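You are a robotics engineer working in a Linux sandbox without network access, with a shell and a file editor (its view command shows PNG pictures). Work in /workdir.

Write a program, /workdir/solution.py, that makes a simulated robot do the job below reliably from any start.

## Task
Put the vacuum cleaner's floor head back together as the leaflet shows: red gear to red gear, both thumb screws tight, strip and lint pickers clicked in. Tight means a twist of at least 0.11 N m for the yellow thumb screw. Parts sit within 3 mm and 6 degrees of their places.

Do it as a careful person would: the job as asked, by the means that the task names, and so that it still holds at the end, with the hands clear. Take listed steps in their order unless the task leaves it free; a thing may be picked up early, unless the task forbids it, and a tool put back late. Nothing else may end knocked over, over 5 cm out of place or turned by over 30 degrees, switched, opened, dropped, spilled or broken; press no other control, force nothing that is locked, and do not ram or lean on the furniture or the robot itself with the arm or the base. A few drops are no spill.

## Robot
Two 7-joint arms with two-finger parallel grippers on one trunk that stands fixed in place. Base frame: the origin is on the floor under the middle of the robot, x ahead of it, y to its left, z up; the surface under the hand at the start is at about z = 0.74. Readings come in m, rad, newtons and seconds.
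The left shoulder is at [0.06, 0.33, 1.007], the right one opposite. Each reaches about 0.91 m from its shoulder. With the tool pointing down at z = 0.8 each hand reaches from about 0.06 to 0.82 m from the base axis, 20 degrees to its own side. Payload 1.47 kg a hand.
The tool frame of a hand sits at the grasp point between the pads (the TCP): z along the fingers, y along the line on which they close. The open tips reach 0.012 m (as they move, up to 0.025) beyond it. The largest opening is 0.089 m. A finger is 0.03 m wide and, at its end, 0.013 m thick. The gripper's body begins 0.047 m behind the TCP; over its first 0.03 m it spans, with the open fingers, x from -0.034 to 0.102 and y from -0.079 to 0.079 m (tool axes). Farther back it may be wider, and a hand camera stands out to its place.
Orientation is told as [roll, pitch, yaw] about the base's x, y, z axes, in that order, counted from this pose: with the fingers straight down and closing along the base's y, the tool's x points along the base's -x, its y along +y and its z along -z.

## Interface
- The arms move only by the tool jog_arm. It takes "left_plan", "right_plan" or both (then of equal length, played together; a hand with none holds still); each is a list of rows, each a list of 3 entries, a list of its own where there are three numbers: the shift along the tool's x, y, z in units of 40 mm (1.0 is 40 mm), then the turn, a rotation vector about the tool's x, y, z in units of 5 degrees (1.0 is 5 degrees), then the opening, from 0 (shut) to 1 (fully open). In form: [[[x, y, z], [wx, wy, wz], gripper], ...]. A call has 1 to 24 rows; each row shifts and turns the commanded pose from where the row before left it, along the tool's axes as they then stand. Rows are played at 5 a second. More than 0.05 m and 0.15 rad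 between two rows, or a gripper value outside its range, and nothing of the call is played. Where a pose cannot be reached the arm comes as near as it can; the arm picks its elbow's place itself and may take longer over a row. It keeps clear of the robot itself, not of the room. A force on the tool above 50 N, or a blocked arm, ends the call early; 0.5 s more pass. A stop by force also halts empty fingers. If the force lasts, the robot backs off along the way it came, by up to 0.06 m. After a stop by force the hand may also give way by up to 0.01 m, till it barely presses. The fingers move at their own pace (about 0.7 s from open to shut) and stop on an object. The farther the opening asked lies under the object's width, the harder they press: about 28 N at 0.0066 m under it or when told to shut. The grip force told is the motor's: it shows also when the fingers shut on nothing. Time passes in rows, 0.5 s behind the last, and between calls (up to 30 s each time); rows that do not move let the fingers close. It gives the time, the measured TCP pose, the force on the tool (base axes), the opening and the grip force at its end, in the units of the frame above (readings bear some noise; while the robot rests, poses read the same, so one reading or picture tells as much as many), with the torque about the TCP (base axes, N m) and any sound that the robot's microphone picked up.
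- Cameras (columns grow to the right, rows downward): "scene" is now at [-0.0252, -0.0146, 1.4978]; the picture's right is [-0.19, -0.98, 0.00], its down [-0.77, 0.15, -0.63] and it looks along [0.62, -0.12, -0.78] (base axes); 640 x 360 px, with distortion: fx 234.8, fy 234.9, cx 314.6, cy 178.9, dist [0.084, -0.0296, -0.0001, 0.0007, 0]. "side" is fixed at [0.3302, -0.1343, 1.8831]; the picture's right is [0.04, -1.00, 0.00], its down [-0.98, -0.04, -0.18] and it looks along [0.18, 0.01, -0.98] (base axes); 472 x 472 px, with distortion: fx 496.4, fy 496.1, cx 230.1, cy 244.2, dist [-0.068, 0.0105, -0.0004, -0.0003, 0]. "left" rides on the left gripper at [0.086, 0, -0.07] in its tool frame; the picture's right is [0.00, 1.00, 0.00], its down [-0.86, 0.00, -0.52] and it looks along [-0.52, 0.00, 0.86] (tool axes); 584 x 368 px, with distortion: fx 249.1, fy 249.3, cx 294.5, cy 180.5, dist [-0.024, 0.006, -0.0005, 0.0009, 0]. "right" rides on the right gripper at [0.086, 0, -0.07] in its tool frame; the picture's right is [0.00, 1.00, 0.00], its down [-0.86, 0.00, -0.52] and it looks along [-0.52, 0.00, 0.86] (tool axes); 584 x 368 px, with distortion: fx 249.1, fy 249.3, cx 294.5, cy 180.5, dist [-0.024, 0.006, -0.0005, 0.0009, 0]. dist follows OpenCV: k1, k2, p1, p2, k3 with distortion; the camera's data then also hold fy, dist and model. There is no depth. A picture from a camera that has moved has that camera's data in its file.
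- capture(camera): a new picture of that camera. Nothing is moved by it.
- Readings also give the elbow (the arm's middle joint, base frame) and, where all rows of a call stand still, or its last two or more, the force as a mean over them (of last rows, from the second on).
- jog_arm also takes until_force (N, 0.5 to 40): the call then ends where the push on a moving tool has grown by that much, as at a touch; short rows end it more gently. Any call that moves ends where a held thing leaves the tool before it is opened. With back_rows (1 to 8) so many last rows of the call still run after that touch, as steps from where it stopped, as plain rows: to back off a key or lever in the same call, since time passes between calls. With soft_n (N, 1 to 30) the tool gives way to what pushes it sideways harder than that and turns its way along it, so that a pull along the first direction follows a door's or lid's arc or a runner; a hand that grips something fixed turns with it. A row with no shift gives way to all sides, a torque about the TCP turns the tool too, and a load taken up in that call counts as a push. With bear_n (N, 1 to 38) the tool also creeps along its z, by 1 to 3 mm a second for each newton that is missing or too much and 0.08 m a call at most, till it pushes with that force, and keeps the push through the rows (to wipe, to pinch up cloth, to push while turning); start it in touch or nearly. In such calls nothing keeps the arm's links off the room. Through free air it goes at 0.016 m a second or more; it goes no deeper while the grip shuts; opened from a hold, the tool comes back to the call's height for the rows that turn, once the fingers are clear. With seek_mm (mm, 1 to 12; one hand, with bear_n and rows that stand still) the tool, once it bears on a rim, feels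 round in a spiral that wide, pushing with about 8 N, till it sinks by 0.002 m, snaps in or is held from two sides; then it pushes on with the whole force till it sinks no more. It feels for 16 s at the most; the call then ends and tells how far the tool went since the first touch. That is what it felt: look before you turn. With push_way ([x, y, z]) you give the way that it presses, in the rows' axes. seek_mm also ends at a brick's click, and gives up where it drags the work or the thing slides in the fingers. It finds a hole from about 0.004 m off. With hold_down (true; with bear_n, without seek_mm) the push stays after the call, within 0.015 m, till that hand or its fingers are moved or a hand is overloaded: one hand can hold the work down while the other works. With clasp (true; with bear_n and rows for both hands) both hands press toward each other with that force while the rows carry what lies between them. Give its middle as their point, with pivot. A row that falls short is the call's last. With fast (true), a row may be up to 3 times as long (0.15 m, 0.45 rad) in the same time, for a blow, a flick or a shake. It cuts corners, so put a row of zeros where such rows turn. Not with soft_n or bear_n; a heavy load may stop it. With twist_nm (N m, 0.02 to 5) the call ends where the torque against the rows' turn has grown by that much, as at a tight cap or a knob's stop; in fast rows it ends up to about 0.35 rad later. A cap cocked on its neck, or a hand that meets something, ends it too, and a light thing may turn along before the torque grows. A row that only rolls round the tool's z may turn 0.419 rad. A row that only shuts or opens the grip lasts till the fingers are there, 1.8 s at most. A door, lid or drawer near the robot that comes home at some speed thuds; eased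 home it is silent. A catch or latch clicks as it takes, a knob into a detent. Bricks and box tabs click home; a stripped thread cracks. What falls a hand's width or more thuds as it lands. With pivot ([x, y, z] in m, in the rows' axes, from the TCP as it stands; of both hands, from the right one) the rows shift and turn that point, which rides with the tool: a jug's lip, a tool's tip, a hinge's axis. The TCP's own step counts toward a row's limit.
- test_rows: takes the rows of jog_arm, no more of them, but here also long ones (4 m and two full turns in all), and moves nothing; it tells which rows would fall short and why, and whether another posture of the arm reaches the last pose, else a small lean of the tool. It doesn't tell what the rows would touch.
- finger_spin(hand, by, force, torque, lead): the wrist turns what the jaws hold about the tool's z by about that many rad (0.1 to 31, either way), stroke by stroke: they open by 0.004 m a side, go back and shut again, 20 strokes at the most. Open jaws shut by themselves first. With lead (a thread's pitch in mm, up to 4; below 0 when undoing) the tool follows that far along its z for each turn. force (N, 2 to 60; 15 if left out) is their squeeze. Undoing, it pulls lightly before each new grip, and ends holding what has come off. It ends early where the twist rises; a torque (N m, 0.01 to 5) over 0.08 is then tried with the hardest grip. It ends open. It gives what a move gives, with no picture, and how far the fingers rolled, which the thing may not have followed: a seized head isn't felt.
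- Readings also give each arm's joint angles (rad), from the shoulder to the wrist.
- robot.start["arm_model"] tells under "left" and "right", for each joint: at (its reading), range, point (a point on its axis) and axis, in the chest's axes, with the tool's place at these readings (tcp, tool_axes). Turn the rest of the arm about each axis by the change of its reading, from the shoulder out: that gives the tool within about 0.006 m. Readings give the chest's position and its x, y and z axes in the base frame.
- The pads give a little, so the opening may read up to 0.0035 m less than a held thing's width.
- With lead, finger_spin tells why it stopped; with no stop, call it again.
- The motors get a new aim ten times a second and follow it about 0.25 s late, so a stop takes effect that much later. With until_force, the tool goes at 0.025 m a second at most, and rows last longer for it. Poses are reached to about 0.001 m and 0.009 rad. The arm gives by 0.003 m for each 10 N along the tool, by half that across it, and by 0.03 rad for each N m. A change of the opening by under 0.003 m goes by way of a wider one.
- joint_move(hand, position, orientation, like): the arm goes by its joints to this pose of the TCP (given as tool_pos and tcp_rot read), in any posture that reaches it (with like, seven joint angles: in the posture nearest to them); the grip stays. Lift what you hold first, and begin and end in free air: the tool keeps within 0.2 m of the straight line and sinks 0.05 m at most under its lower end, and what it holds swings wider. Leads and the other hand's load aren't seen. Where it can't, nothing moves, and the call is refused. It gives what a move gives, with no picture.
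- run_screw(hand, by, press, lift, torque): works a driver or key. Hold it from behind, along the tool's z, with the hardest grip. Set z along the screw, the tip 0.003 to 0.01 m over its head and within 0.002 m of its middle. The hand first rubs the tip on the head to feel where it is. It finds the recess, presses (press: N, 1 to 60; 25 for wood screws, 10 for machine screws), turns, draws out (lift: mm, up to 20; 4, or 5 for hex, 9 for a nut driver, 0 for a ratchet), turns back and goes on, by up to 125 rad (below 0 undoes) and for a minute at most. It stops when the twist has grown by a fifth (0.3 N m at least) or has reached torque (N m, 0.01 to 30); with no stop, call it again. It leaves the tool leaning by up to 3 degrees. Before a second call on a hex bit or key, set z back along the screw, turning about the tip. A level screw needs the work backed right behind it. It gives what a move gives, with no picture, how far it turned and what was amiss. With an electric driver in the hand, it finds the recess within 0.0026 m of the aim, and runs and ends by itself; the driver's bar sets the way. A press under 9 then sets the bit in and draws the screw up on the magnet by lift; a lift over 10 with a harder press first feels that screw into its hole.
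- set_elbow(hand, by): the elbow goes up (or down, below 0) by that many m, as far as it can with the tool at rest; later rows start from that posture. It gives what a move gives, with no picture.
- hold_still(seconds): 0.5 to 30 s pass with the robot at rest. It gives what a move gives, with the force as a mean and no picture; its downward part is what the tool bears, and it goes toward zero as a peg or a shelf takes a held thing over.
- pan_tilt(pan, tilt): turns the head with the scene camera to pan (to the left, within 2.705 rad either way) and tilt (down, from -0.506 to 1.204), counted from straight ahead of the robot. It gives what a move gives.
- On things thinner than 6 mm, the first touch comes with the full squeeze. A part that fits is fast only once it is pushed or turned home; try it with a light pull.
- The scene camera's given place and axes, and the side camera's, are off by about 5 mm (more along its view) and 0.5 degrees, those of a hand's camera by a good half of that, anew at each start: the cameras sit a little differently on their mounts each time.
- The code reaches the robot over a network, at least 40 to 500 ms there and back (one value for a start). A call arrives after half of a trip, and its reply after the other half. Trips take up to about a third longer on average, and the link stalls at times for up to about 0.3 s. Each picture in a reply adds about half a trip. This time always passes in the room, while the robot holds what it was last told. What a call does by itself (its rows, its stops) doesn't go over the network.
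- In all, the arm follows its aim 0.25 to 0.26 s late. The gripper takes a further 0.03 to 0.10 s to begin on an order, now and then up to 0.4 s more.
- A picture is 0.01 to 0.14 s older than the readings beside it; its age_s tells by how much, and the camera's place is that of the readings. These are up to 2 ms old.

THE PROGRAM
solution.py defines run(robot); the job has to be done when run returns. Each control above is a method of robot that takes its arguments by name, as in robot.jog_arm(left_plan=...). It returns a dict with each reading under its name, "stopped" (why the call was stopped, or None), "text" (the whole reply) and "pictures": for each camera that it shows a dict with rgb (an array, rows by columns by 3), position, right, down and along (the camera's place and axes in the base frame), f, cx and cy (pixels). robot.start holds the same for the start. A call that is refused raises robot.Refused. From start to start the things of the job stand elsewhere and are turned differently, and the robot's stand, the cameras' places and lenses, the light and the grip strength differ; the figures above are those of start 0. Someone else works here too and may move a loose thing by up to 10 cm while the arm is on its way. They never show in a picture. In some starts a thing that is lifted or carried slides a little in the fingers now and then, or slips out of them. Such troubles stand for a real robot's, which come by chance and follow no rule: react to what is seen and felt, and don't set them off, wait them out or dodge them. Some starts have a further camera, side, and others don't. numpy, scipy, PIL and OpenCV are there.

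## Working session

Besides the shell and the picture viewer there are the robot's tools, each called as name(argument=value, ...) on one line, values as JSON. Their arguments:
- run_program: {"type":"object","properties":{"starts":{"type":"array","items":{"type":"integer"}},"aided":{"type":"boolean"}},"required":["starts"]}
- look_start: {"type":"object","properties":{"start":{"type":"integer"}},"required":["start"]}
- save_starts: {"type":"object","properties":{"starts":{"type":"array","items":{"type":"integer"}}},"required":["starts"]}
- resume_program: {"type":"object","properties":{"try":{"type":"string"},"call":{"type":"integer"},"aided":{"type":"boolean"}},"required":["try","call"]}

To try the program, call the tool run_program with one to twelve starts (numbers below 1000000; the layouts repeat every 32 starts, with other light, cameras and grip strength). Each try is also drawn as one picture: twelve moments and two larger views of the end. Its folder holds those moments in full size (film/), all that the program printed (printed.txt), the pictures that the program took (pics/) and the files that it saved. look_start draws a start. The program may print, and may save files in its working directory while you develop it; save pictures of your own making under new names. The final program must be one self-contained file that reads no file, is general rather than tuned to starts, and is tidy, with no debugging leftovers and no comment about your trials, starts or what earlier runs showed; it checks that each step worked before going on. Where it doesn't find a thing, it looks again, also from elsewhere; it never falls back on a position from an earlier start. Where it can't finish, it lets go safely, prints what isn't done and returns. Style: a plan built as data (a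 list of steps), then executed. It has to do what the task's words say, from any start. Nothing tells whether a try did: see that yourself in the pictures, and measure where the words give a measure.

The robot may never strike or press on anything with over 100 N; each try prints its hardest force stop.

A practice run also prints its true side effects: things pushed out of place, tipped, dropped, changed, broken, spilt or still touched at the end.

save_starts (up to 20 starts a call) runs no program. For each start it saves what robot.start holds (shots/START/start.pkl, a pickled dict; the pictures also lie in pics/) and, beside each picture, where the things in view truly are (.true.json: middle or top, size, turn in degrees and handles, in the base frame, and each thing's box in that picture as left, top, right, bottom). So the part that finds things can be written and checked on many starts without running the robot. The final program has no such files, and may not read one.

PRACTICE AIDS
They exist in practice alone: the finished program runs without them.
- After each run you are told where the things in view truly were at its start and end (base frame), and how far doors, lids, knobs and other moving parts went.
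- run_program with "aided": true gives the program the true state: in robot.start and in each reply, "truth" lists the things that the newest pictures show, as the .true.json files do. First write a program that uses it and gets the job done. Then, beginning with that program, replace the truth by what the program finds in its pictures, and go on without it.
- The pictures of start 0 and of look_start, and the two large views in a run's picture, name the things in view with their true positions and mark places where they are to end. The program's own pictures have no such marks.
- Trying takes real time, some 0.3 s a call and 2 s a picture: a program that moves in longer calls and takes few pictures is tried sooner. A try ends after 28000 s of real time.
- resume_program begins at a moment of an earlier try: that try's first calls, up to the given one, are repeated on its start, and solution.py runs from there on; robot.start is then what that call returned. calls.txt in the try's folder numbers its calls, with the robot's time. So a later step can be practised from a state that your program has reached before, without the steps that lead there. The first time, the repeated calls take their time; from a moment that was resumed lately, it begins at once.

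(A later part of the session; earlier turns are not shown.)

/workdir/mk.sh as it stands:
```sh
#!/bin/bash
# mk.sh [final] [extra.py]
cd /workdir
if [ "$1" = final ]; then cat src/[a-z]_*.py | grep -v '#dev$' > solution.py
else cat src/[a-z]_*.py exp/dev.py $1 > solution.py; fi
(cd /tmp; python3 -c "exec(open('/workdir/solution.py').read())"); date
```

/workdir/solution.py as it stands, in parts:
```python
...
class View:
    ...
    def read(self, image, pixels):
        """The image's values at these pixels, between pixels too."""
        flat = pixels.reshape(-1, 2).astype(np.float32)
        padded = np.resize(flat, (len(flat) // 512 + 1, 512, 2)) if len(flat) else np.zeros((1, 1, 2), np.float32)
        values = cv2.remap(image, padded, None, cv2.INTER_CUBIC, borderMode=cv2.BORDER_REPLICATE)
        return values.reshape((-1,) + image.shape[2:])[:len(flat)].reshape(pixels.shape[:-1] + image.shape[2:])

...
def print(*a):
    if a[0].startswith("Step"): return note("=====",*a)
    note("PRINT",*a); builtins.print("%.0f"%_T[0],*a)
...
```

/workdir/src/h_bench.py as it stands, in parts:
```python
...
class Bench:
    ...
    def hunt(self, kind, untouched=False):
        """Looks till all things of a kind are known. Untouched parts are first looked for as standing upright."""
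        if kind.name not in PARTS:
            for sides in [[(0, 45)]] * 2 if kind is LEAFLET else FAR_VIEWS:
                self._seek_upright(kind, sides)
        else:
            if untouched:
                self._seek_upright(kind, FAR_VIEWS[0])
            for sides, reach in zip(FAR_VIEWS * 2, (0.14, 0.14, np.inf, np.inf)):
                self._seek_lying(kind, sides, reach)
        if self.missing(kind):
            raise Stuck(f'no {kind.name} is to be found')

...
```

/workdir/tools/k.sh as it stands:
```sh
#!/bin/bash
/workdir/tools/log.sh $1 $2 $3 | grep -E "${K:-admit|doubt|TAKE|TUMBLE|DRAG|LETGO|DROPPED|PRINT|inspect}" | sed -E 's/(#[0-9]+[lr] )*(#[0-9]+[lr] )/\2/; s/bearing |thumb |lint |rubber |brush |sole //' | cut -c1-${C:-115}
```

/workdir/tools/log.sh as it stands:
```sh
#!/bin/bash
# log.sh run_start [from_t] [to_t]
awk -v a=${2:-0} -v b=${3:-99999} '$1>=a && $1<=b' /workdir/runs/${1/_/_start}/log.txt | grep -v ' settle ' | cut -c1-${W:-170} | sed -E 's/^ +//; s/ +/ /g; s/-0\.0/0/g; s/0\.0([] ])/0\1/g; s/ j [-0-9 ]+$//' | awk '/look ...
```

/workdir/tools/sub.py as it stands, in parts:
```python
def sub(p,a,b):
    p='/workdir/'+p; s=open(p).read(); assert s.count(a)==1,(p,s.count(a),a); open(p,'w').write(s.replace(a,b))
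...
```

```bash
cd /workdir; for s in 129 135 140 147 148; do echo == $s; K='TAKE|TUMBLE|DRAG|LETGO|DROPPED|PRINT|bad grip|admit wheel|doubt|FELT' C=120 tools/k.sh 033_$s 250 920 | head -34; done
```

```text
== 129
250.8 LETGO [-85.5 26.9 68.0][-16.2 -0.2 -179.2]
253.2 DROPPED wheel [356.2 -80.5 866.8][-169.7 -1.9 0.2]
253.2 PRINT let go in practice
294.2 admit wheel [381.0 -72.6 788.2][2.2 -1.9 98.5] 0.78
294.2 TAKE wheel left cost 0.6 lean 3 w 14 [381.0 -72.6 788.2][2.2 -1.9 98.5]
331.3 LETGO [-100.6 33.5 67.9][0 6.5 0.1]
333.6 DROPPED wheel [361.6 -62.2 868.7][-2.1 179.7 10.2]
333.6 PRINT let go in practice
371.0 doubt wheel [361.8 -64.3 778.4][-3.6 -3.5 -92.0] 0.43
402.8 doubt wheel [349.5 -85.8 764.3][-0.1 -0.1 -84.3] 0.49
402.8 doubt wheel [349.5 -85.8 764.3][-0.1 -0.1 -84.3] 0.49
436.6 admit wheel [361.8 -64.3 778.6][-3.3 3.4 88.3] 0.44
436.6 TAKE wheel right cost 1.0 lean 4 w 14 [361.8 -64.3 778.6][-3.3 3.4 88.3]
573.4 FELT wheel [-0.8] ''
574.5 TAKE wheel right cost 8.8 lean 0 w 14 [350.6 -74.5 764.5][0.1 -0.1 95.2]
587.6 PRINT the wheel needs another grasp
596.5 TAKE wheel right cost 16.9 lean 29 w 14 [342.5 -84.3 764.5][0.1 -0.1 104.0]
619.2 bad grip [0.1 1.0 2.4][-0.3 -0.1 0.2] F [-0.5 0.4 3.6] w 0.1 
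622.7 PRINT the fingers did not get the wheel
818.5 doubt wheel [453.9 180.2 768.0][0 0 -91.6] nest 0.28
906.3 PRINT dev time cap
906.3 PRINT Not done
== 135
270.6 LETGO [99.8 31.9 67.9][9.0 -0.3 179.6]
272.8 DROPPED wheel [459.9 -218.9 869.8][-174.3 2.0 -0.4]
272.8 PRINT let go in practice
307.6 admit wheel [473.2 -202.6 764.4][0.4 1.0 -44.3] 0.84
307.6 TAKE wheel left cost 6.6 lean 1 w 14 [473.2 -202.6 764.4][0.4 1.0 -44.3]
395.7 FELT wheel [-1.0] ''
396.7 TAKE wheel left cost 11.4 lean 0 w 14 [465.4 -34.7 765.0][22.3 20.4 -93.0]
508.0 admit wheel [603.9 137.0 765.2][0.2 -0.3 80.9] 0.66
508.0 TAKE wheel left cost 2.8 lean 0 w 14 [603.9 137.0 765.2][0.2 -0.3 80.9]
538.4 LETGO [-87.0 17.8 68.7][-17.6 0 -179.0]
540.5 DROPPED wheel [449.9 -35.6 871.2][-168.9 1.7 -0.4]
540.5 PRINT let go in practice
574.4 admit wheel [478.9 -33.7 764.5][30 -21.2 106.3] 0.82
574.4 TAKE wheel left cost 14.0 lean 5 w 14 [478.9 -33.7 764.5][30 -21.2 106.3]
625.7 bad grip [0.3 0.3 0.6][0.2 -0.2 0] F [-0.1 0 0.8] w 0 
628.5 PRINT the fingers did not get the wheel
661.6 admit wheel [479.2 -32.8 762.4][41.0 -31.5 98.9] 0.66
661.6 TUMBLE 45 40
661.6 TAKE wheel right cost 20.8 lean 45 w 6 [479.2 -32.8 762.4][41.0 -31.5 98.9]
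767.6 doubt wheel [570.7 302.9 751.2][-98.8 2.9 147.1] 0.34
767.6 doubt wheel [570.7 302.9 751.2][-98.8 2.9 147.1] 0.34
796.3 admit wheel [579.6 302.6 753.3][-1.2 -67.8 -1.8] 0.44
796.3 TAKE wheel left cost 13.7 lean 28 w 40 [579.6 302.6 753.3][-1.2 -67.8 -1.8]
874.8 TAKE wheel left cost 0.7 lean 0 w 14 [597.9 100.3 768.0][0 0 -98.6]
900.9 PRINT dev time cap
900.9 PRINT Not done
== 140
267.4 admit wheel [428.1 -56.6 757.6][-46.1 55.1 70.1] 0.86
267.4 TAKE wheel left cost 0.7 lean 0 w 14 [499.8 239.0 768.0][0 0 -85.0]
334.4 LETGO [-31.0 21.7 67.5][-14.3 0 179.2]
336.4 DROPPED wheel [438.4 -86.2 866.7][4.7 179.3 13.5]
336.4 PRINT let go in practice
368.2 admit wheel [429.7 -82.1 764.3][-0.1 -0.1 -84.5] 0.72
368.2 TAKE wheel right cost 4.6 lean 20 w 14 [429.7 -82.1 764.3][-0.1 -0.1 -84.5]
423.1 LETGO [-30.6 32.9 65.8][-0.1 0.7 -0.1]
425.1 DROPPED wheel [427.6 -79.7 870.3][179.4 -4.5 0.6]
425.1 PRINT let go in practice
458.8 doubt wheel [415.8 -37.4 757.9][79.1 -29.0 119.9] 0.43
515.1 doubt wheel [415.8 -37.4 757.9][79.1 -29.0 119.9] 0.43
543.3 admit wheel [415.8 -37.6 758.0][23.7 64.1 -35.8] 0.42
543.3 TUMBLE 66 40
543.3 TAKE wheel right cost 20.1 lean 23 w 6 [428.1 -56.6 757.6][-46.1 55.1 70.1]
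577.7 PRINT the wheel is not where it was
622.2 doubt wheel [502.2 236.0 768.0][0 0 -84.8] nest 0.31
650.5 admit wheel [444.6 -52.7 764.5][0 0.3 3.6] 0.78
650.5 TAKE wheel right cost 6.5 lean 0 w 14 [444.6 -52.7 764.5][0 0.3 3.6]
728.9 FELT wheel [-0.8] ''
730 TAKE wheel left cost 18.7 lean 28 w 14 [415.8 -37.6 758.0][23.7 64.1 -35.8]
773.3 bad grip [0.2 0.2 0.6][0 0 -0.3] F [-0.2 0.1 0.4] w 0 
776.1 PRINT the fingers did not get the wheel
862.8 admit wheel [417.1 -28.6 757.9][50.9 51.8 -78.2] 0.86
862.8 TAKE wheel left cost 15.0 lean 26 w 14 [417.1 -28.6 757.9][50.9 51.8 -78.2]
900.3 PRINT dev time cap
900.3 PRINT Not done
== 147
258.9 LETGO [-79.1 27.7 66.4][0.3 9.0 0.1]
261.4 DROPPED wheel [451.6 -172.8 866.4][-0.9 179.0 14.1]
261.4 PRINT let go in practice
295.4 doubt wheel [478.2 -168.0 787.9][-6.8 9.1 73.7] 0.42
295.4 doubt wheel [478.2 -168.0 787.9][-6.8 9.1 73.7] 0.42
324.2 admit wheel [478.2 -167.9 787.8][-6.9 9.1 73.9] 0.44
324.2 TAKE wheel right cost 1.4 lean 11 w 14 [478.2 -167.9 787.8][-6.9 9.1 73.9]
352.4 LETGO [-100.7 23.9 68.7][12.9 0 179.4]
354.6 DROPPED wheel [449.8 -151.4 868.4][-171.8 -0.6 0.2]
354.6 PRINT let go in practice
386.0 doubt wheel [448.5 -136.0 764.6][0.7 -2.6 28.0] 0.41
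386.0 doubt wheel [448.5 -136.0 764.6][0.7 -2.6 28.0] 0.41
416.5 doubt wheel [448.3 -136.1 764.6][0.4 -1.7 27.9] 0.40
449.9 doubt wheel [519.5 56.8 768.0][0 0 -80.6] nest 0.24
502.8 doubt wheel [518.0 57.6 768.0][0 0 -80.4] nest 0.20
614.9 doubt wheel [518.8 58.4 768.0][0 0 -80.7] nest 0.21
704.1 doubt wheel [527.2 -7.3 768.0][0 0 -79.5] nest 0.20
#87l 902.8 PRINT dev time cap
902.8 PRINT Not done
== 148
273.0 LETGO [-80.7 16.9 66.3][4.9 -0.2 179.9]
276.7 DROPPED wheel [532.7 -204.1 866.9][-2.6 -179.9 4.9]
276.7 PRINT let go in practice
314.0 doubt wheel [528.2 -208.1 779.3][59.3 45.9 -91.3] 0.44
344.5 doubt wheel [528.2 -208.1 779.3][59.3 45.9 -91.3] 0.44
374.6 admit wheel [528.2 -208.1 779.3][42.6 -55.8 65.8] 0.46
374.6 TAKE wheel right cost 14.3 lean 17 w 40 [528.2 -208.1 779.3][42.6 -55.8 65.8]
443.4 TAKE wheel left cost 0.7 lean 0 w 14 [636.4 68.2 768.0][0 0 -93.1]
515.7 LETGO [103.8 20.2 68.2][19.0 -0.4 -178.9]
518.2 DROPPED wheel [531.8 -27.2 865.6][2.5 178.5 19.0]
518.2 PRINT let go in practice
910.5 PRINT dev time cap
910.5 PRINT Not done
```

```bash
cd /workdir && python3 - <<'E'
exec(open('tools/sub.py').read())
sub('src/h_bench.py',"(0.14, 0.14, np.inf, np.inf)","(0.14, 0.25, np.inf, np.inf)")
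E
./mk.sh final; python3 tools/lint.py | grep -v "unused local"; wc solution.py; grep -n -E "#dev|note\(|st\(arm|open\(|pickle|truth" solution.py; grep -n -i -E "#.*(start [0-9]|trial|earlier run|practice)" solution.py; sed -n 1,40p solution.py; cp -r src /tmp/src_034
```

```text
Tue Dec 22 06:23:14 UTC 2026
unused globals ['run']
unused methods []
long lines []
  2391  14518 117572 solution.py
"""Puts the vacuum cleaner's floor head together, in the order of its leaflet."""
import functools
import itertools
from collections import namedtuple

import cv2
import numpy as np
from scipy.ndimage import grey_dilation
from scipy.optimize import least_squares
from scipy.spatial import cKDTree
from scipy.spatial.transform import Rotation

MM = 1e-3
UP = np.array([0.0, 0.0, 1.0])


# ------------------------------------------------------------------ poses (4 x 4 matrices)

def pose(position=(0, 0, 0), turn=(0, 0, 0)):
    """A pose from a position (m) and a rotation vector (rad)."""
    out = np.eye(4)
    out[:3, :3] = Rotation.from_rotvec(turn).as_matrix()
    out[:3, 3] = position
    return out


def shift(x=0.0, y=0.0, z=0.0):
    """A shift in millimetres."""
    return pose(np.array([x, y, z], float) * MM)


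def turn(x=0.0, y=0.0, z=0.0):
    """A turn given as a rotation vector in degrees."""
    return pose(turn=np.radians([x, y, z]))


def inverse(T):
    return np.linalg.inv(T)
```

run_program(starts=[201,204,207,210,213,216,219,222,225,228,231,234], aided=false)

```text
start 201: the program ran to its end; ended at 1262 s after 712 calls; force stops 0; side effects: none; picture: runs/034_start201/film.png
truly, at the start (base frame, m): vacuum head housing middle [0.456, -0.237, 0.757], turned -89.0 degrees; brush roller middle [0.658, -0.169, 0.77], turned -85.0 degrees; sole plate middle [0.507, -0.556, 0.749], turned 52.0 degrees; white bearing block middle [0.646, 0.211, 0.755], turned 117.0 degrees; grey wheel middle [0.528, 0.073, 0.768], turned -86.0 degrees; white bearing block middle [0.545, 0.141, 0.755], turned 71.0 degrees; grey wheel middle [0.532, 0.003, 0.768], turned -86.0 degrees; rubber strip middle [0.606, -0.173, 0.754], turned -85.0 degrees; yellow thumb screw middle [0.644, 0.107, 0.752], turned -47.0 degrees; red lint picker middle [0.587, 0.07, 0.747], turned 93.0 degrees; yellow thumb screw middle [0.392, 0.006, 0.752], turned 126.0 degrees; red lint picker middle [0.348, -0.018, 0.747], turned 102.0 degrees; wheel holder middle [0.506, 0.037, 0.755], turned -86.0 degrees; roller stand middle [0.636, -0.17, 0.756], turned -85.0 degrees
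truly, at the end (base frame, m): vacuum head housing middle [0.456, -0.239, 0.757], turned -89.0 degrees; brush roller middle [0.39, -0.242, 0.768], turned -89.0 degrees; sole plate middle [0.427, -0.24, 0.776], turned -89.0 degrees; white bearing block middle [0.388, -0.124, 0.759], turned -88.0 degrees; grey wheel middle [0.47, -0.293, 0.77], turned 91.0 degrees; white bearing block middle [0.394, -0.358, 0.759], turned 91.0 degrees; grey wheel middle [0.467, -0.184, 0.77], turned -89.0 degrees; rubber strip middle [0.43, -0.24, 0.786], turned -89.0 degrees; yellow thumb screw middle [0.466, -0.128, 0.775], turned -59.0 degrees; red lint picker middle [0.469, -0.26, 0.784], turned 91.0 degrees; yellow thumb screw middle [0.471, -0.35, 0.775], turned 102.0 degrees; red lint picker middle [0.468, -0.217, 0.784], turned 91.0 degrees
Step 1: find the parts
Step 2: bearing blocks into their sockets
Step 3: roller into the blocks, red gear to red gear
Step 4: wheels into their forks
Step 5: sole plate onto the housing
  the fingers did not get the sole plate
Step 6: thumb screws in and tight
Step 7: strip clicked into its channel
Step 8: lint pickers clicked into their pockets
The floor head is together.

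start 204: the program ran to its end; ended at 1774 s after 933 calls; force stops 0; side effects: none; picture: runs/034_start204/film.png
truly, at the start (base frame, m): vacuum head housing middle [0.435, -0.05, 0.757], turned 87.0 degrees; brush roller middle [0.655, -0.033, 0.77], turned -83.0 degrees; sole plate middle [0.502, -0.411, 0.749], turned 109.0 degrees; white bearing block middle [0.313, 0.204, 0.755], turned 56.0 degrees; grey wheel middle [0.493, 0.309, 0.768], turned -85.0 degrees; white bearing block middle [0.642, 0.235, 0.755], turned -78.0 degrees; grey wheel middle [0.499, 0.239, 0.768], turned -85.0 degrees; rubber strip middle [0.604, -0.039, 0.754], turned -83.0 degrees; yellow thumb screw middle [0.438, 0.146, 0.752], turned 33.0 degrees; red lint picker middle [0.392, 0.385, 0.747], turned 86.0 degrees; yellow thumb screw middle [0.697, 0.307, 0.752], turned 144.0 degrees; red lint picker middle [0.371, 0.223, 0.747], turned 100.0 degrees; wheel holder middle [0.473, 0.272, 0.755], turned -85.0 degrees; roller stand middle [0.634, -0.035, 0.756], turned -83.0 degrees; leaflet middle [0.843, -0.03, 0.873], turned -91.0 degrees
truly, at the end (base frame, m): vacuum head housing middle [0.436, -0.046, 0.757], turned 88.0 degrees; brush roller middle [0.502, -0.047, 0.768], turned 88.0 degrees; sole plate middle [0.465, -0.047, 0.776], turned 89.0 degrees; white bearing block middle [0.498, -0.165, 0.759], turned 89.0 degrees; grey wheel middle [0.422, -0.101, 0.77], turned -92.0 degrees; white bearing block middle [0.505, 0.069, 0.759], turned -92.0 degrees; grey wheel middle [0.425, 0.01, 0.77], turned -91.0 degrees; rubber strip middle [0.462, -0.046, 0.786], turned -91.0 degrees; yellow thumb screw middle [0.426, 0.065, 0.775], turned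 -147.0 degrees; red lint picker middle [0.423, -0.067, 0.784], turned 89.0 degrees; yellow thumb screw middle [0.42, -0.157, 0.775], turned 122.0 degrees; red lint picker middle [0.424, -0.024, 0.784], turned 89.0 degrees; wheel holder middle [0.473, 0.272, 0.755], turned -85.0 degrees
Step 1: find the parts
Step 2: bearing blocks into their sockets
Step 3: roller into the blocks, red gear to red gear
Step 4: wheels into their forks
Step 5: sole plate onto the housing
Step 6: thumb screws in and tight
  the thumb screw is not where it was
  the left hand was held up on its way: stopped in row 1 (left hand): the held thing left the tool; the commanded pose is now the measured one
Step 7: strip clicked into its channel
Step 8: lint pickers clicked into their pockets
  the left hand was held up on its way: stopped in row 1 (left hand): the held thing left the tool; the commanded pose is now the measured one
The floor head is together.

start 207: the program ran to its end; ended at 1194 s after 699 calls; force stops 0; side effects: none; picture: runs/034_start207/film.png
truly, at the start (base frame, m): vacuum head housing middle [0.462, -0.179, 0.757], turned -89.0 degrees; brush roller middle [0.671, -0.174, 0.77], turned -85.0 degrees; sole plate middle [0.521, -0.536, 0.749], turned -55.0 degrees; white bearing block middle [0.36, 0.04, 0.755], turned -67.0 degrees; grey wheel middle [0.597, 0.112, 0.768], turned -87.0 degrees; white bearing block middle [0.323, -0.181, 0.755], turned -161.0 degrees; grey wheel middle [0.601, 0.042, 0.768], turned -87.0 degrees; rubber strip middle [0.619, -0.179, 0.754], turned -85.0 degrees; yellow thumb screw middle [0.67, 0.043, 0.752], turned -14.0 degrees; red lint picker middle [0.479, 0.131, 0.747], turned -60.0 degrees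; yellow thumb screw middle [0.42, 0.005, 0.752], turned 163.0 degrees; red lint picker middle [0.395, 0.19, 0.747], turned 118.0 degrees; wheel holder middle [0.575, 0.076, 0.755], turned -87.0 degrees; roller stand middle [0.649, -0.176, 0.756], turned -85.0 degrees; leaflet middle [0.827, -0.128, 0.873], turned -88.0 degrees
truly, at the end (base frame, m): vacuum head housing middle [0.456, -0.172, 0.757], turned -88.0 degrees; brush roller middle [0.391, -0.174, 0.768], turned -88.0 degrees; sole plate middle [0.428, -0.173, 0.776], turned -88.0 degrees; white bearing block middle [0.395, -0.291, 0.759], turned -88.0 degrees; grey wheel middle [0.467, -0.117, 0.77], turned -88.0 degrees; white bearing block middle [0.387, -0.058, 0.759], turned -88.0 degrees; grey wheel middle [0.471, -0.226, 0.77], turned -88.0 degrees; rubber strip middle [0.431, -0.173, 0.786], turned -88.0 degrees; yellow thumb screw middle [0.465, -0.061, 0.775], turned -90.0 degrees; red lint picker middle [0.469, -0.15, 0.784], turned -88.0 degrees; yellow thumb screw middle [0.473, -0.282, 0.775], turned 154.0 degrees; red lint picker middle [0.47, -0.193, 0.784], turned 92.0 degrees
Step 1: find the parts
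Step 2: bearing blocks into their sockets
Step 3: roller into the blocks, red gear to red gear
Step 4: wheels into their forks
Step 5: sole plate onto the housing
Step 6: thumb screws in and tight
  the left hand was held up on its way: stopped in row 10 (left hand): the held thing left the tool; the commanded pose is now the measured one
Step 7: strip clicked into its channel
Step 8: lint pickers clicked into their pockets
The floor head is together.

start 210: the program ran to its end; ended at 1315 s after 686 calls; force stops 0; side effects: none; picture: runs/034_start210/film.png
truly, at the start (base frame, m): vacuum head housing middle [0.597, -0.153, 0.757], turned -83.0 degrees; brush roller middle [0.811, -0.092, 0.77], turned -95.0 degrees; sole plate middle [0.703, -0.413, 0.749], turned -1.0 degrees; white bearing block middle [0.583, 0.115, 0.755], turned -148.0 degrees; grey wheel middle [0.725, 0.207, 0.768], turned -82.0 degrees; white bearing block middle [0.669, 0.034, 0.755], turned 178.0 degrees; grey wheel middle [0.734, 0.138, 0.768], turned -82.0 degrees; rubber strip middle [0.76, -0.087, 0.754], turned -95.0 degrees; yellow thumb screw middle [0.503, 0.2, 0.752], turned -151.0 degrees; red lint picker middle [0.616, 0.046, 0.747], turned -13.0 degrees; yellow thumb screw middle [0.588, 0.165, 0.752], turned -176.0 degrees; red lint picker middle [0.802, 0.2, 0.747], turned -129.0 degrees; wheel holder middle [0.706, 0.169, 0.755], turned -82.0 degrees
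truly, at the end (base frame, m): vacuum head housing middle [0.595, -0.154, 0.757], turned -84.0 degrees; brush roller middle [0.53, -0.161, 0.768], turned -84.0 degrees; sole plate middle [0.567, -0.156, 0.776], turned -84.0 degrees; white bearing block middle [0.542, -0.277, 0.759], turned -84.0 degrees; grey wheel middle [0.613, -0.208, 0.77], turned -84.0 degrees; white bearing block middle [0.519, -0.044, 0.759], turned -84.0 degrees; grey wheel middle [0.603, -0.098, 0.77], turned -84.0 degrees; rubber strip middle [0.57, -0.156, 0.786], turned -84.0 degrees; yellow thumb screw middle [0.619, -0.263, 0.775], turned -161.0 degrees; red lint picker middle [0.611, -0.173, 0.784], turned -84.0 degrees; yellow thumb screw middle [0.597, -0.042, 0.775], turned 172.0 degrees; red lint picker middle [0.606, -0.131, 0.784], turned -84.0 degrees
Step 1: find the parts
Step 2: bearing blocks into their sockets
Step 3: roller into the blocks, red gear to red gear
Step 4: wheels into their forks
Step 5: sole plate onto the housing
Step 6: thumb screws in and tight
Step 7: strip clicked into its channel
Step 8: lint pickers clicked into their pockets
The floor head is together.

start 213: the program ran to its end; ended at 1236 s after 740 calls; force stops 0; side effects: none; picture: runs/034_start213/film.png
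truly, at the start (base frame, m): vacuum head housing middle [0.555, -0.15, 0.757], turned -90.0 degrees; brush roller middle [0.761, -0.121, 0.77], turned -92.0 degrees; sole plate middle [0.67, -0.47, 0.749], turned 83.0 degrees; white bearing block middle [0.495, 0.107, 0.755], turned 58.0 degrees; grey wheel middle [0.72, 0.144, 0.768], turned -94.0 degrees; white bearing block middle [0.577, 0.046, 0.755], turned -126.0 degrees; grey wheel middle [0.715, 0.075, 0.768], turned -94.0 degrees; rubber strip middle [0.709, -0.119, 0.754], turned -92.0 degrees; yellow thumb screw middle [0.809, 0.165, 0.752], turned -154.0 degrees; red lint picker middle [0.601, 0.25, 0.747], turned -86.0 degrees; yellow thumb screw middle [0.663, 0.249, 0.752], turned -162.0 degrees; red lint picker middle [0.464, 0.033, 0.747], turned -100.0 degrees; wheel holder middle [0.694, 0.111, 0.755], turned -94.0 degrees; roller stand middle [0.739, -0.12, 0.756], turned -92.0 degrees
truly, at the end (base frame, m): vacuum head housing middle [0.554, -0.151, 0.757], turned -92.0 degrees; brush roller middle [0.489, -0.149, 0.768], turned -92.0 degrees; sole plate middle [0.526, -0.15, 0.776], turned -92.0 degrees; white bearing block middle [0.485, -0.266, 0.759], turned 88.0 degrees; grey wheel middle [0.569, -0.097, 0.77], turned -92.0 degrees; white bearing block middle [0.494, -0.032, 0.759], turned -92.0 degrees; grey wheel middle [0.565, -0.207, 0.77], turned -92.0 degrees; rubber strip middle [0.529, -0.15, 0.786], turned -92.0 degrees; yellow thumb screw middle [0.571, -0.041, 0.775], turned -176.0 degrees; red lint picker middle [0.568, -0.13, 0.784], turned -92.0 degrees; yellow thumb screw middle [0.563, -0.263, 0.775], turned -102.0 degrees; red lint picker middle [0.567, -0.173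, 0.784], turned -92.0 degrees
Step 1: find the parts
Step 2: bearing blocks into their sockets
Step 3: roller into the blocks, red gear to red gear
Step 4: wheels into their forks
Step 5: sole plate onto the housing
Step 6: thumb screws in and tight
  the thumb screw is not where it was
Step 7: strip clicked into its channel
Step 8: lint pickers clicked into their pockets
The floor head is together.

start 216: the program ran to its end; ended at 1316 s after 714 calls; force stops 0; side effects: none; picture: runs/034_start216/film.png
truly, at the start (base frame, m): vacuum head housing middle [0.489, -0.052, 0.757], turned -93.0 degrees; brush roller middle [0.7, -0.056, 0.77], turned -88.0 degrees; sole plate middle [0.518, -0.383, 0.749], turned -25.0 degrees; white bearing block middle [0.386, 0.177, 0.755], turned -136.0 degrees; grey wheel middle [0.619, 0.308, 0.768], turned -88.0 degrees; white bearing block middle [0.432, 0.123, 0.755], turned -98.0 degrees; grey wheel middle [0.622, 0.239, 0.768], turned -88.0 degrees; rubber strip middle [0.649, -0.058, 0.754], turned -88.0 degrees; yellow thumb screw middle [0.497, 0.126, 0.752], turned -92.0 degrees; red lint picker middle [0.402, 0.298, 0.747], turned 154.0 degrees; yellow thumb screw middle [0.625, 0.129, 0.752], turned -163.0 degrees; red lint picker middle [0.701, 0.205, 0.747], turned 4.0 degrees; roller stand middle [0.679, -0.057, 0.756], turned -88.0 degrees; wheel holder middle [0.597, 0.273, 0.755], turned -88.0 degrees; leaflet middle [0.89, 0.016, 0.873], turned -84.0 degrees
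truly, at the end (base frame, m): vacuum head housing middle [0.489, -0.048, 0.757], turned -92.0 degrees; brush roller middle [0.424, -0.045, 0.768], turned -91.0 degrees; sole plate middle [0.461, -0.047, 0.776], turned -92.0 degrees; white bearing block middle [0.421, -0.163, 0.759], turned -91.0 degrees; grey wheel middle [0.504, 0.007, 0.77], turned -92.0 degrees; white bearing block middle [0.427, 0.071, 0.759], turned -91.0 degrees; grey wheel middle [0.501, -0.103, 0.77], turned -92.0 degrees; rubber strip middle [0.464, -0.047, 0.786], turned -92.0 degrees; yellow thumb screw middle [0.499, -0.159, 0.775], turned -112.0 degrees; red lint picker middle [0.503, -0.027, 0.784], turned 89.0 degrees; yellow thumb screw middle [0.505, 0.063, 0.775], turned 177.0 degrees; red lint picker middle [0.502, -0.07, 0.784], turned 88.0 degrees
Step 1: find the parts
Step 2: bearing blocks into their sockets
Step 3: roller into the blocks, red gear to red gear
  the right hand was held up on its way: stopped in row 1 (right hand): the held thing left the tool; the commanded pose is now the measured one
Step 4: wheels into their forks
Step 5: sole plate onto the housing
Step 6: thumb screws in and tight
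Step 7: strip clicked into its channel
Step 8: lint pickers clicked into their pockets
The floor head is together.

start 219: the program ran to its end; ended at 1225 s after 703 calls; force stops 0; side effects: none; picture: runs/034_start219/film.png
truly, at the start (base frame, m): vacuum head housing middle [0.56, -0.071, 0.757], turned -89.0 degrees; brush roller middle [0.84, -0.03, 0.755], turned 89.0 degrees; sole plate middle [0.577, -0.413, 0.749], turned -118.0 degrees; white bearing block middle [0.749, 0.153, 0.755], turned 1.0 degrees; grey wheel middle [0.679, 0.205, 0.768], turned -90.0 degrees; white bearing block middle [0.525, 0.248, 0.755], turned -39.0 degrees; grey wheel middle [0.679, 0.135, 0.768], turned -90.0 degrees; rubber strip middle [0.712, -0.078, 0.754], turned -85.0 degrees; yellow thumb screw middle [0.523, 0.18, 0.752], turned -79.0 degrees; red lint picker middle [0.438, 0.116, 0.747], turned -42.0 degrees; yellow thumb screw middle [0.467, 0.164, 0.752], turned 57.0 degrees; red lint picker middle [0.457, 0.265, 0.747], turned -58.0 degrees; wheel holder middle [0.655, 0.17, 0.755], turned -90.0 degrees
truly, at the end (base frame, m): vacuum head housing middle [0.558, -0.073, 0.757], turned -91.0 degrees; brush roller middle [0.493, -0.072, 0.768], turned -91.0 degrees; sole plate middle [0.53, -0.072, 0.776], turned -91.0 degrees; white bearing block middle [0.496, 0.045, 0.759], turned 89.0 degrees; grey wheel middle [0.572, -0.018, 0.77], turned -91.0 degrees; white bearing block middle [0.491, -0.189, 0.759], turned 89.0 degrees; grey wheel middle [0.57, -0.128, 0.77], turned -91.0 degrees; rubber strip middle [0.532, -0.072, 0.786], turned -91.0 degrees; yellow thumb screw middle [0.569, -0.184, 0.775], turned -95.0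 degrees; red lint picker middle [0.571, -0.095, 0.784], turned -91.0 degrees; yellow thumb screw middle [0.573, 0.038, 0.775], turned 38.0 degrees; red lint picker middle [0.572, -0.052, 0.784], turned -91.0 degrees
Step 1: find the parts
Step 2: bearing blocks into their sockets
Step 3: roller into the blocks, red gear to red gear
Step 4: wheels into their forks
Step 5: sole plate onto the housing
Step 6: thumb screws in and tight
Step 7: strip clicked into its channel
Step 8: lint pickers clicked into their pockets
The floor head is together.

start 222: the program ran to its end; ended at 1214 s after 668 calls; force stops 0; side effects: none; picture: runs/034_start222/film.png
truly, at the start (base frame, m): vacuum head housing middle [0.46, -0.203, 0.757], turned -88.0 degrees; brush roller middle [0.671, -0.185, 0.77], turned -89.0 degrees; sole plate middle [0.523, -0.539, 0.749], turned 78.0 degrees; white bearing block middle [0.335, 0.068, 0.755], turned -25.0 degrees; grey wheel middle [0.544, 0.109, 0.768], turned -59.0 degrees; white bearing block middle [0.415, 0.09, 0.755], turned -101.0 degrees; grey wheel middle [0.58, 0.049, 0.768], turned -59.0 degrees; rubber strip middle [0.619, -0.186, 0.754], turned -89.0 degrees; yellow thumb screw middle [0.373, 0.146, 0.752], turned -157.0 degrees; red lint picker middle [0.42, 0.029, 0.747], turned 84.0 degrees; yellow thumb screw middle [0.328, -0.151, 0.752], turned -94.0 degrees; red lint picker middle [0.45, 0.195, 0.747], turned 52.0 degrees; wheel holder middle [0.542, 0.066, 0.755], turned -59.0 degrees; roller stand middle [0.649, -0.186, 0.756], turned -89.0 degrees; leaflet middle [0.856, -0.309, 0.873], turned -98.0 degrees
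truly, at the end (base frame, m): vacuum head housing middle [0.46, -0.204, 0.757], turned -88.0 degrees; brush roller middle [0.395, -0.206, 0.768], turned -88.0 degrees; sole plate middle [0.432, -0.205, 0.776], turned -88.0 degrees; white bearing block middle [0.391, -0.09, 0.759], turned -88.0 degrees; grey wheel middle [0.471, -0.148, 0.77], turned -88.0 degrees; white bearing block middle [0.399, -0.323, 0.759], turned -88.0 degrees; grey wheel middle [0.475, -0.258, 0.77], turned -88.0 degrees; rubber strip middle [0.434, -0.205, 0.786], turned -88.0 degrees; yellow thumb screw middle [0.477, -0.314, 0.775], turned 127.0 degrees; red lint picker middle [0.472, -0.182, 0.784], turned 92.0 degrees; yellow thumb screw middle [0.469, -0.092, 0.775], turned -111.0 degrees; red lint picker middle [0.474, -0.225, 0.784], turned 92.0 degrees
Step 1: find the parts
Step 2: bearing blocks into their sockets
Step 3: roller into the blocks, red gear to red gear
Step 4: wheels into their forks
Step 5: sole plate onto the housing
Step 6: thumb screws in and tight
Step 7: strip clicked into its channel
Step 8: lint pickers clicked into their pockets
The floor head is together.

start 225: the program ran to its end; ended at 1903 s after 1007 calls; force stops 0; side effects: none; picture: runs/034_start225/film.png
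truly, at the start (base frame, m): vacuum head housing middle [0.359, -0.16, 0.757], turned -89.0 degrees; brush roller middle [0.557, -0.169, 0.77], turned -88.0 degrees; sole plate middle [0.39, -0.488, 0.749], turned 29.0 degrees; white bearing block middle [0.652, 0.181, 0.755], turned 143.0 degrees; grey wheel middle [0.452, 0.185, 0.768], turned -92.0 degrees; white bearing block middle [0.453, 0.266, 0.755], turned -36.0 degrees; grey wheel middle [0.449, 0.115, 0.768], turned -92.0 degrees; rubber strip middle [0.505, -0.172, 0.754], turned -88.0 degrees; yellow thumb screw middle [0.536, 0.128, 0.752], turned 58.0 degrees; red lint picker middle [0.318, 0.138, 0.747], turned -54.0 degrees; yellow thumb screw middle [0.374, 0.084, 0.757], turned -154.0 degrees; red lint picker middle [0.226, -0.025, 0.747], turned 79.0 degrees; wheel holder middle [0.427, 0.151, 0.755], turned -92.0 degrees; roller stand middle [0.535, -0.17, 0.756], turned -88.0 degrees; leaflet middle [0.729, -0.137, 0.873], turned -88.0 degrees
truly, at the end (base frame, m): vacuum head housing middle [0.354, -0.149, 0.757], turned -87.0 degrees; brush roller middle [0.289, -0.152, 0.768], turned -87.0 degrees; sole plate middle [0.326, -0.15, 0.776], turned -87.0 degrees; white bearing block middle [0.294, -0.269, 0.759], turned 93.0 degrees; grey wheel middle [0.364, -0.093, 0.77], turned -87.0 degrees; white bearing block middle [0.283, -0.035, 0.759], turned 93.0 degrees; grey wheel middle [0.369, -0.203, 0.77], turned -88.0 degrees; rubber strip middle [0.328, -0.15, 0.786], turned -87.0 degrees; yellow thumb screw middle [0.372, -0.259, 0.775], turned 52.0 degrees; red lint picker middle [0.366, -0.127, 0.784], turned 92.0 degrees; yellow thumb screw middle [0.362, -0.037, 0.775],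 turned -175.0 degrees; red lint picker middle [0.368, -0.169, 0.784], turned 92.0 degrees
Step 1: find the parts
Step 2: bearing blocks into their sockets
Step 3: roller into the blocks, red gear to red gear
Step 4: wheels into their forks
Step 5: sole plate onto the housing
Step 6: thumb screws in and tight
Step 7: strip clicked into its channel
Step 8: lint pickers clicked into their pockets
  the lint picker is not where it was
The floor head is together.

start 228: the program ran to its end; ended at 1136 s after 681 calls; force stops 0; side effects: none; picture: runs/034_start228/film.png
truly, at the start (base frame, m): vacuum head housing middle [0.5, -0.246, 0.757], turned -93.0 degrees; brush roller middle [0.717, -0.277, 0.77], turned -89.0 degrees; sole plate middle [0.551, -0.582, 0.749], turned -29.0 degrees; white bearing block middle [0.387, 0.024, 0.755], turned 178.0 degrees; grey wheel middle [0.616, 0.038, 0.768], turned -96.0 degrees; white bearing block middle [0.474, 0.023, 0.755], turned 35.0 degrees; grey wheel middle [0.609, -0.032, 0.768], turned -96.0 degrees; rubber strip middle [0.666, -0.278, 0.754], turned -89.0 degrees; yellow thumb screw middle [0.799, 0.0, 0.752], turned -161.0 degrees; red lint picker middle [0.439, 0.007, 0.747], turned -93.0 degrees; yellow thumb screw middle [0.704, -0.06, 0.752], turned -18.0 degrees; red lint picker middle [0.489, -0.043, 0.747], turned 37.0 degrees; wheel holder middle [0.589, 0.005, 0.755], turned -96.0 degrees; roller stand middle [0.696, -0.278, 0.756], turned -89.0 degrees
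truly, at the end (base frame, m): vacuum head housing middle [0.499, -0.241, 0.757], turned -94.0 degrees; brush roller middle [0.434, -0.235, 0.768], turned -94.0 degrees; sole plate middle [0.471, -0.239, 0.776], turned -94.0 degrees; white bearing block middle [0.442, -0.119, 0.759], turned 86.0 degrees; grey wheel middle [0.516, -0.186, 0.77], turned -94.0 degrees; white bearing block middle [0.427, -0.353, 0.759], turned 86.0 degrees; grey wheel middle [0.508, -0.297, 0.77], turned -93.0 degrees; rubber strip middle [0.474, -0.239, 0.786], turned -94.0 degrees; yellow thumb screw middle [0.519, -0.131, 0.775], turned 172.0 degrees; red lint picker middle [0.511, -0.263, 0.784], turned -94.0 degrees; yellow thumb screw middle [0.505, -0.352, 0.775], turned -46.0 degrees; red lint picker middle [0.514, -0.22, 0.784], turned 86.0 degrees
Step 1: find the parts
Step 2: bearing blocks into their sockets
Step 3: roller into the blocks, red gear to red gear
Step 4: wheels into their forks
Step 5: sole plate onto the housing
Step 6: thumb screws in and tight
Step 7: strip clicked into its channel
Step 8: lint pickers clicked into their pockets
The floor head is together.

start 231: the program ran to its end; ended at 1186 s after 655 calls; force stops 0; side effects: none; picture: runs/034_start231/film.png
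truly, at the start (base frame, m): vacuum head housing middle [0.459, -0.116, 0.757], turned -91.0 degrees; brush roller middle [0.731, -0.09, 0.755], turned 91.0 degrees; sole plate middle [0.524, -0.445, 0.749], turned 163.0 degrees; white bearing block middle [0.344, 0.252, 0.755], turned 27.0 degrees; grey wheel middle [0.609, 0.17, 0.768], turned -98.0 degrees; white bearing block middle [0.492, 0.16, 0.755], turned 25.0 degrees; grey wheel middle [0.598, 0.101, 0.768], turned -98.0 degrees; rubber strip middle [0.615, -0.156, 0.754], turned -85.0 degrees; yellow thumb screw middle [0.457, 0.091, 0.752], turned 48.0 degrees; red lint picker middle [0.409, 0.124, 0.747], turned -177.0 degrees; yellow thumb screw middle [0.426, 0.317, 0.752], turned 163.0 degrees; red lint picker middle [0.32, -0.019, 0.747], turned 94.0 degrees; roller stand middle [0.645, -0.154, 0.756], turned -85.0 degrees; wheel holder middle [0.58, 0.139, 0.755], turned -98.0 degrees
truly, at the end (base frame, m): vacuum head housing middle [0.464, -0.115, 0.757], turned -93.0 degrees; brush roller middle [0.398, -0.111, 0.768], turned -93.0 degrees; sole plate middle [0.436, -0.113, 0.776], turned -93.0 degrees; white bearing block middle [0.404, 0.005, 0.759], turned 87.0 degrees; grey wheel middle [0.479, -0.061, 0.77], turned -92.0 degrees; white bearing block middle [0.393, -0.229, 0.759], turned 87.0 degrees; grey wheel middle [0.474, -0.17, 0.77], turned -93.0 degrees; rubber strip middle [0.438, -0.114, 0.786], turned -93.0 degrees; yellow thumb screw middle [0.472, -0.226, 0.775], turned 20.0 degrees; red lint picker middle [0.476, -0.137, 0.784], turned -93.0 degrees; yellow thumb screw middle [0.482, -0.005, 0.775], turned 137.0 degrees; red lint picker middle [0.478, -0.094, 0.784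], turned 87.0 degrees
Step 1: find the parts
Step 2: bearing blocks into their sockets
Step 3: roller into the blocks, red gear to red gear
Step 4: wheels into their forks
Step 5: sole plate onto the housing
Step 6: thumb screws in and tight
Step 7: strip clicked into its channel
Step 8: lint pickers clicked into their pockets
The floor head is together.

start 234: the program ran to its end; ended at 1189 s after 660 calls; force stops 0; side effects: none; picture: runs/034_start234/film.png
truly, at the start (base frame, m): vacuum head housing middle [0.489, -0.247, 0.757], turned -93.0 degrees; brush roller middle [0.725, -0.292, 0.77], turned -87.0 degrees; sole plate middle [0.601, -0.529, 0.749], turned -1.0 degrees; white bearing block middle [0.538, 0.226, 0.755], turned 20.0 degrees; grey wheel middle [0.523, 0.086, 0.768], turned -96.0 degrees; white bearing block middle [0.378, 0.046, 0.755], turned -157.0 degrees; grey wheel middle [0.515, 0.016, 0.768], turned -96.0 degrees; rubber strip middle [0.673, -0.295, 0.754], turned -87.0 degrees; yellow thumb screw middle [0.469, -0.06, 0.752], turned -120.0 degrees; red lint picker middle [0.716, 0.143, 0.747], turned -96.0 degrees; yellow thumb screw middle [0.644, 0.053, 0.752], turned 169.0 degrees; red lint picker middle [0.666, 0.185, 0.747], turned 140.0 degrees; wheel holder middle [0.496, 0.054, 0.755], turned -96.0 degrees; roller stand middle [0.703, -0.294, 0.756], turned -87.0 degrees
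truly, at the end (base frame, m): vacuum head housing middle [0.489, -0.243, 0.757], turned -92.0 degrees; brush roller middle [0.424, -0.24, 0.768], turned -92.0 degrees; sole plate middle [0.461, -0.241, 0.776], turned -92.0 degrees; white bearing block middle [0.429, -0.124, 0.759], turned 88.0 degrees; grey wheel middle [0.5, -0.298, 0.77], turned 87.0 degrees; white bearing block middle [0.419, -0.357, 0.759], turned -93.0 degrees; grey wheel middle [0.504, -0.188, 0.77], turned -92.0 degrees; rubber strip middle [0.464, -0.241, 0.786], turned -92.0 degrees; yellow thumb screw middle [0.498, -0.354, 0.775], turned -140.0 degrees; red lint picker middle [0.503, -0.221, 0.784], turned 87.0 degrees; yellow thumb screw middle [0.507, -0.132, 0.775], turned 149.0 degrees; red lint picker middle [0.502, -0.264, 0.784], turned 88.0 degrees
Step 1: find the parts
Step 2: bearing blocks into their sockets
Step 3: roller into the blocks, red gear to red gear
Step 4: wheels into their forks
Step 5: sole plate onto the housing
Step 6: thumb screws in and tight
Step 7: strip clicked into its channel
Step 8: lint pickers clicked into their pockets
The floor head is together.
```

```bash
cd /workdir && cmp solution.py runs/034_start201/solution.py && ls runs/034_start225 && cat > /tmp/chk.py <<'E'
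import numpy as np
# housing x, y, yaw; then parts (name, x, y, z, yaw) from the end states
D={
201:((.456,-.239,-89),'R .39 -.242 .768 -89|P .427 -.24 .776 -89|B .388 -.124 .759 -88|W .47 -.293 .77 91|B .394 -.358 .759 91|W .467 -.184 .77 -89|S .43 -.24 .786 -89|T .466 -.128 .775 0|L .469 -.26 .784 91|T .471 -.35 .775 0|L .468 -.217 .784 91'),
204:((.436,-.046,88),'R .502 -.047 .768 88|P .465 -.047 .776 89|B .498 -.165 .759 89|W .422 -.101 .77 -92|B .505 .069 .759 -92|W .425 .01 .77 -91|S .462 -.046 .786 -91|T .426 .065 .775 0|L .423 -.067 .784 89|T .42 -.157 .775 0|L .424 -.024 .784 89'),
207:((.456,-.172,-88),'R .391 -.174 .768 -88|P .428 -.173 .776 -88|B .395 -.291 .759 -88|W .467 -.117 .77 -88|B .387 -.058 .759 -88|W .471 -.226 .77 -88|S .431 -.173 .786 -88|T .465 -.061 .775 0|L .469 -.15 .784 -88|T .473 -.282 .775 0|L .47 -.193 .784 92'),
210:((.595,-.154,-84),'R .53 -.161 .768 -84|P .567 -.156 .776 -84|B .542 -.277 .759 -84|W .613 -.208 .77 -84|B .519 -.044 .759 -84|W .603 -.098 .77 -84|S .57 -.156 .786 -84|T .619 -.263 .775 0|L .611 -.173 .784 -84|T .597 -.042 .775 0|L .606 -.131 .784 -84'),
213:((.554,-.151,-92),'R .489 -.149 .768 -92|P .526 -.15 .776 -92|B .485 -.266 .759 88|W .569 -.097 .77 -92|B .494 -.032 .759 -92|W .565 -.207 .77 -92|S .529 -.15 .786 -92|T .571 -.041 .775 0|L .568 -.13 .784 -92|T .563 -.263 .775 0|L .567 -.173 .784 -92'),
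216:((.489,-.048,-92),'R .424 -.045 .768 -91|P .461 -.047 .776 -92|B .421 -.163 .759 -91|W .504 .007 .77 -92|B .427 .071 .759 -91|W .501 -.103 .77 -92|S .464 -.047 .786 -92|T .499 -.159 .775 0|L .503 -.027 .784 89|T .505 .063 .775 0|L .502 -.07 .784 88'),
219:((.558,-.073,-91),'R .493 -.072 .768 -91|P .53 -.072 .776 -91|B .496 .045 .759 89|W .572 -.018 .77 -91|B .491 -.189 .759 89|W .57 -.128 .77 -91|S .532 -.072 .786 -91|T .569 -.184 .775 0|L .571 -.095 .784 -91|T .573 .038 .775 0|L .572 -.052 .784 -91'),
222:((.46,-.204,-88),'R .395 -.206 .768 -88|P .432 -.205 .776 -88|B .391 -.09 .759 -88|W .471 -.148 .77 -88|B .399 -.323 .759 -88|W .475 -.258 .77 -88|S .434 -.205 .786 -88|T .477 -.314 .775 0|L .472 -.182 .784 92|T .469 -.092 .775 0|L .474 -.225 .784 92'),
225:((.354,-.149,-87),'R .289 -.152 .768 -87|P .326 -.15 .776 -87|B .294 -.269 .759 93|W .364 -.093 .77 -87|B .283 -.035 .759 93|W .369 -.203 .77 -88|S .328 -.15 .786 -87|T .372 -.259 .775 0|L .366 -.127 .784 92|T .362 -.037 .775 0|L .368 -.169 .784 92'),
228:((.499,-.241,-94),'R .434 -.235 .768 -94|P .471 -.239 .776 -94|B .442 -.119 .759 86|W .516 -.186 .77 -94|B .427 -.353 .759 86|W .508 -.297 .77 -93|S .474 -.239 .786 -94|T .519 -.131 .775 0|L .511 -.263 .784 -94|T .505 -.352 .775 0|L .514 -.22 .784 86'),
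231:((.464,-.115,-93),'R .398 -.111 .768 -93|P .436 -.113 .776 -93|B .404 .005 .759 87|W .479 -.061 .77 -92|B .393 -.229 .759 87|W .474 -.17 .77 -93|S .438 -.114 .786 -93|T .472 -.226 .775 0|L .476 -.137 .784 -93|T .482 -.005 .775 0|L .478 -.094 .784 87'),
234:((.489,-.243,-92),'R .424 -.24 .768 -92|P .461 -.241 .776 -92|B .429 -.124 .759 88|W .5 -.298 .77 87|B .419 -.357 .759 -93|W .504 -.188 .77 -92|S .464 -.241 .786 -92|T .498 -.354 .775 0|L .503 -.221 .784 87|T .507 -.132 .775 0|L .502 -.264 .784 88')}
A={}
for s,((x,y,a),t) in D.items():
    c,n=np.cos(np.radians(a)),np.sin(np.radians(a))
    for p in t.split('|'):
        k,*v=p.split(); u,w,z,b=map(float,v); u-=x; w-=y
        m=360 if k in 'RP' else 180
        A.setdefault(k,[]).append((abs(c*u+n*w)*1e3,(-n*u+c*w)*1e3,z*1e3,0 if k=='T' else (b-a+m/2)%m-m/2))
for k,v in A.items():
    v=np.array(v); md=np.median(v,0); print(k,np.round(md,1),'worst mm %.1f'%np.linalg.norm(v[:,:3]-md[:3],axis=1).max(),'worst deg',abs(v[:,3]).max())
E
python3 /tmp/chk.py; grep -n -E "^(SOCKET|FORKS|BOSS|POCKET|CHANNEL)|SOCKET, " src/c_parts.py
```

```text
calls.txt
film
film.png
pics
printed.txt
solution.py
R [ 5.00e-01 -6.51e+01  7.68e+02  0.00e+00] worst mm 1.7 worst deg 1.0
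P [ 3.00e-01 -2.80e+01  7.76e+02  0.00e+00] worst mm 1.0 worst deg 1.0
B [116.8 -65.  759.    0. ] worst mm 1.4 worst deg 1.0
W [ 54.8  12.9 770.    0. ] worst mm 1.2 worst deg 1.0
S [ 4.00e-01 -2.55e+01  7.86e+02  0.00e+00] worst mm 0.9 worst deg 1.0
T [110.8  13.  775.    0. ] worst mm 1.4 worst deg 0.0
L [ 21.5  13.3 784.    0. ] worst mm 1.1 worst deg 1.0
6:SOCKET, FORKS, BOSS, POCKET = (117.0, -36.5), (55.0, 41.45), (111.0, 41.45), (21.4, 41.45)
```

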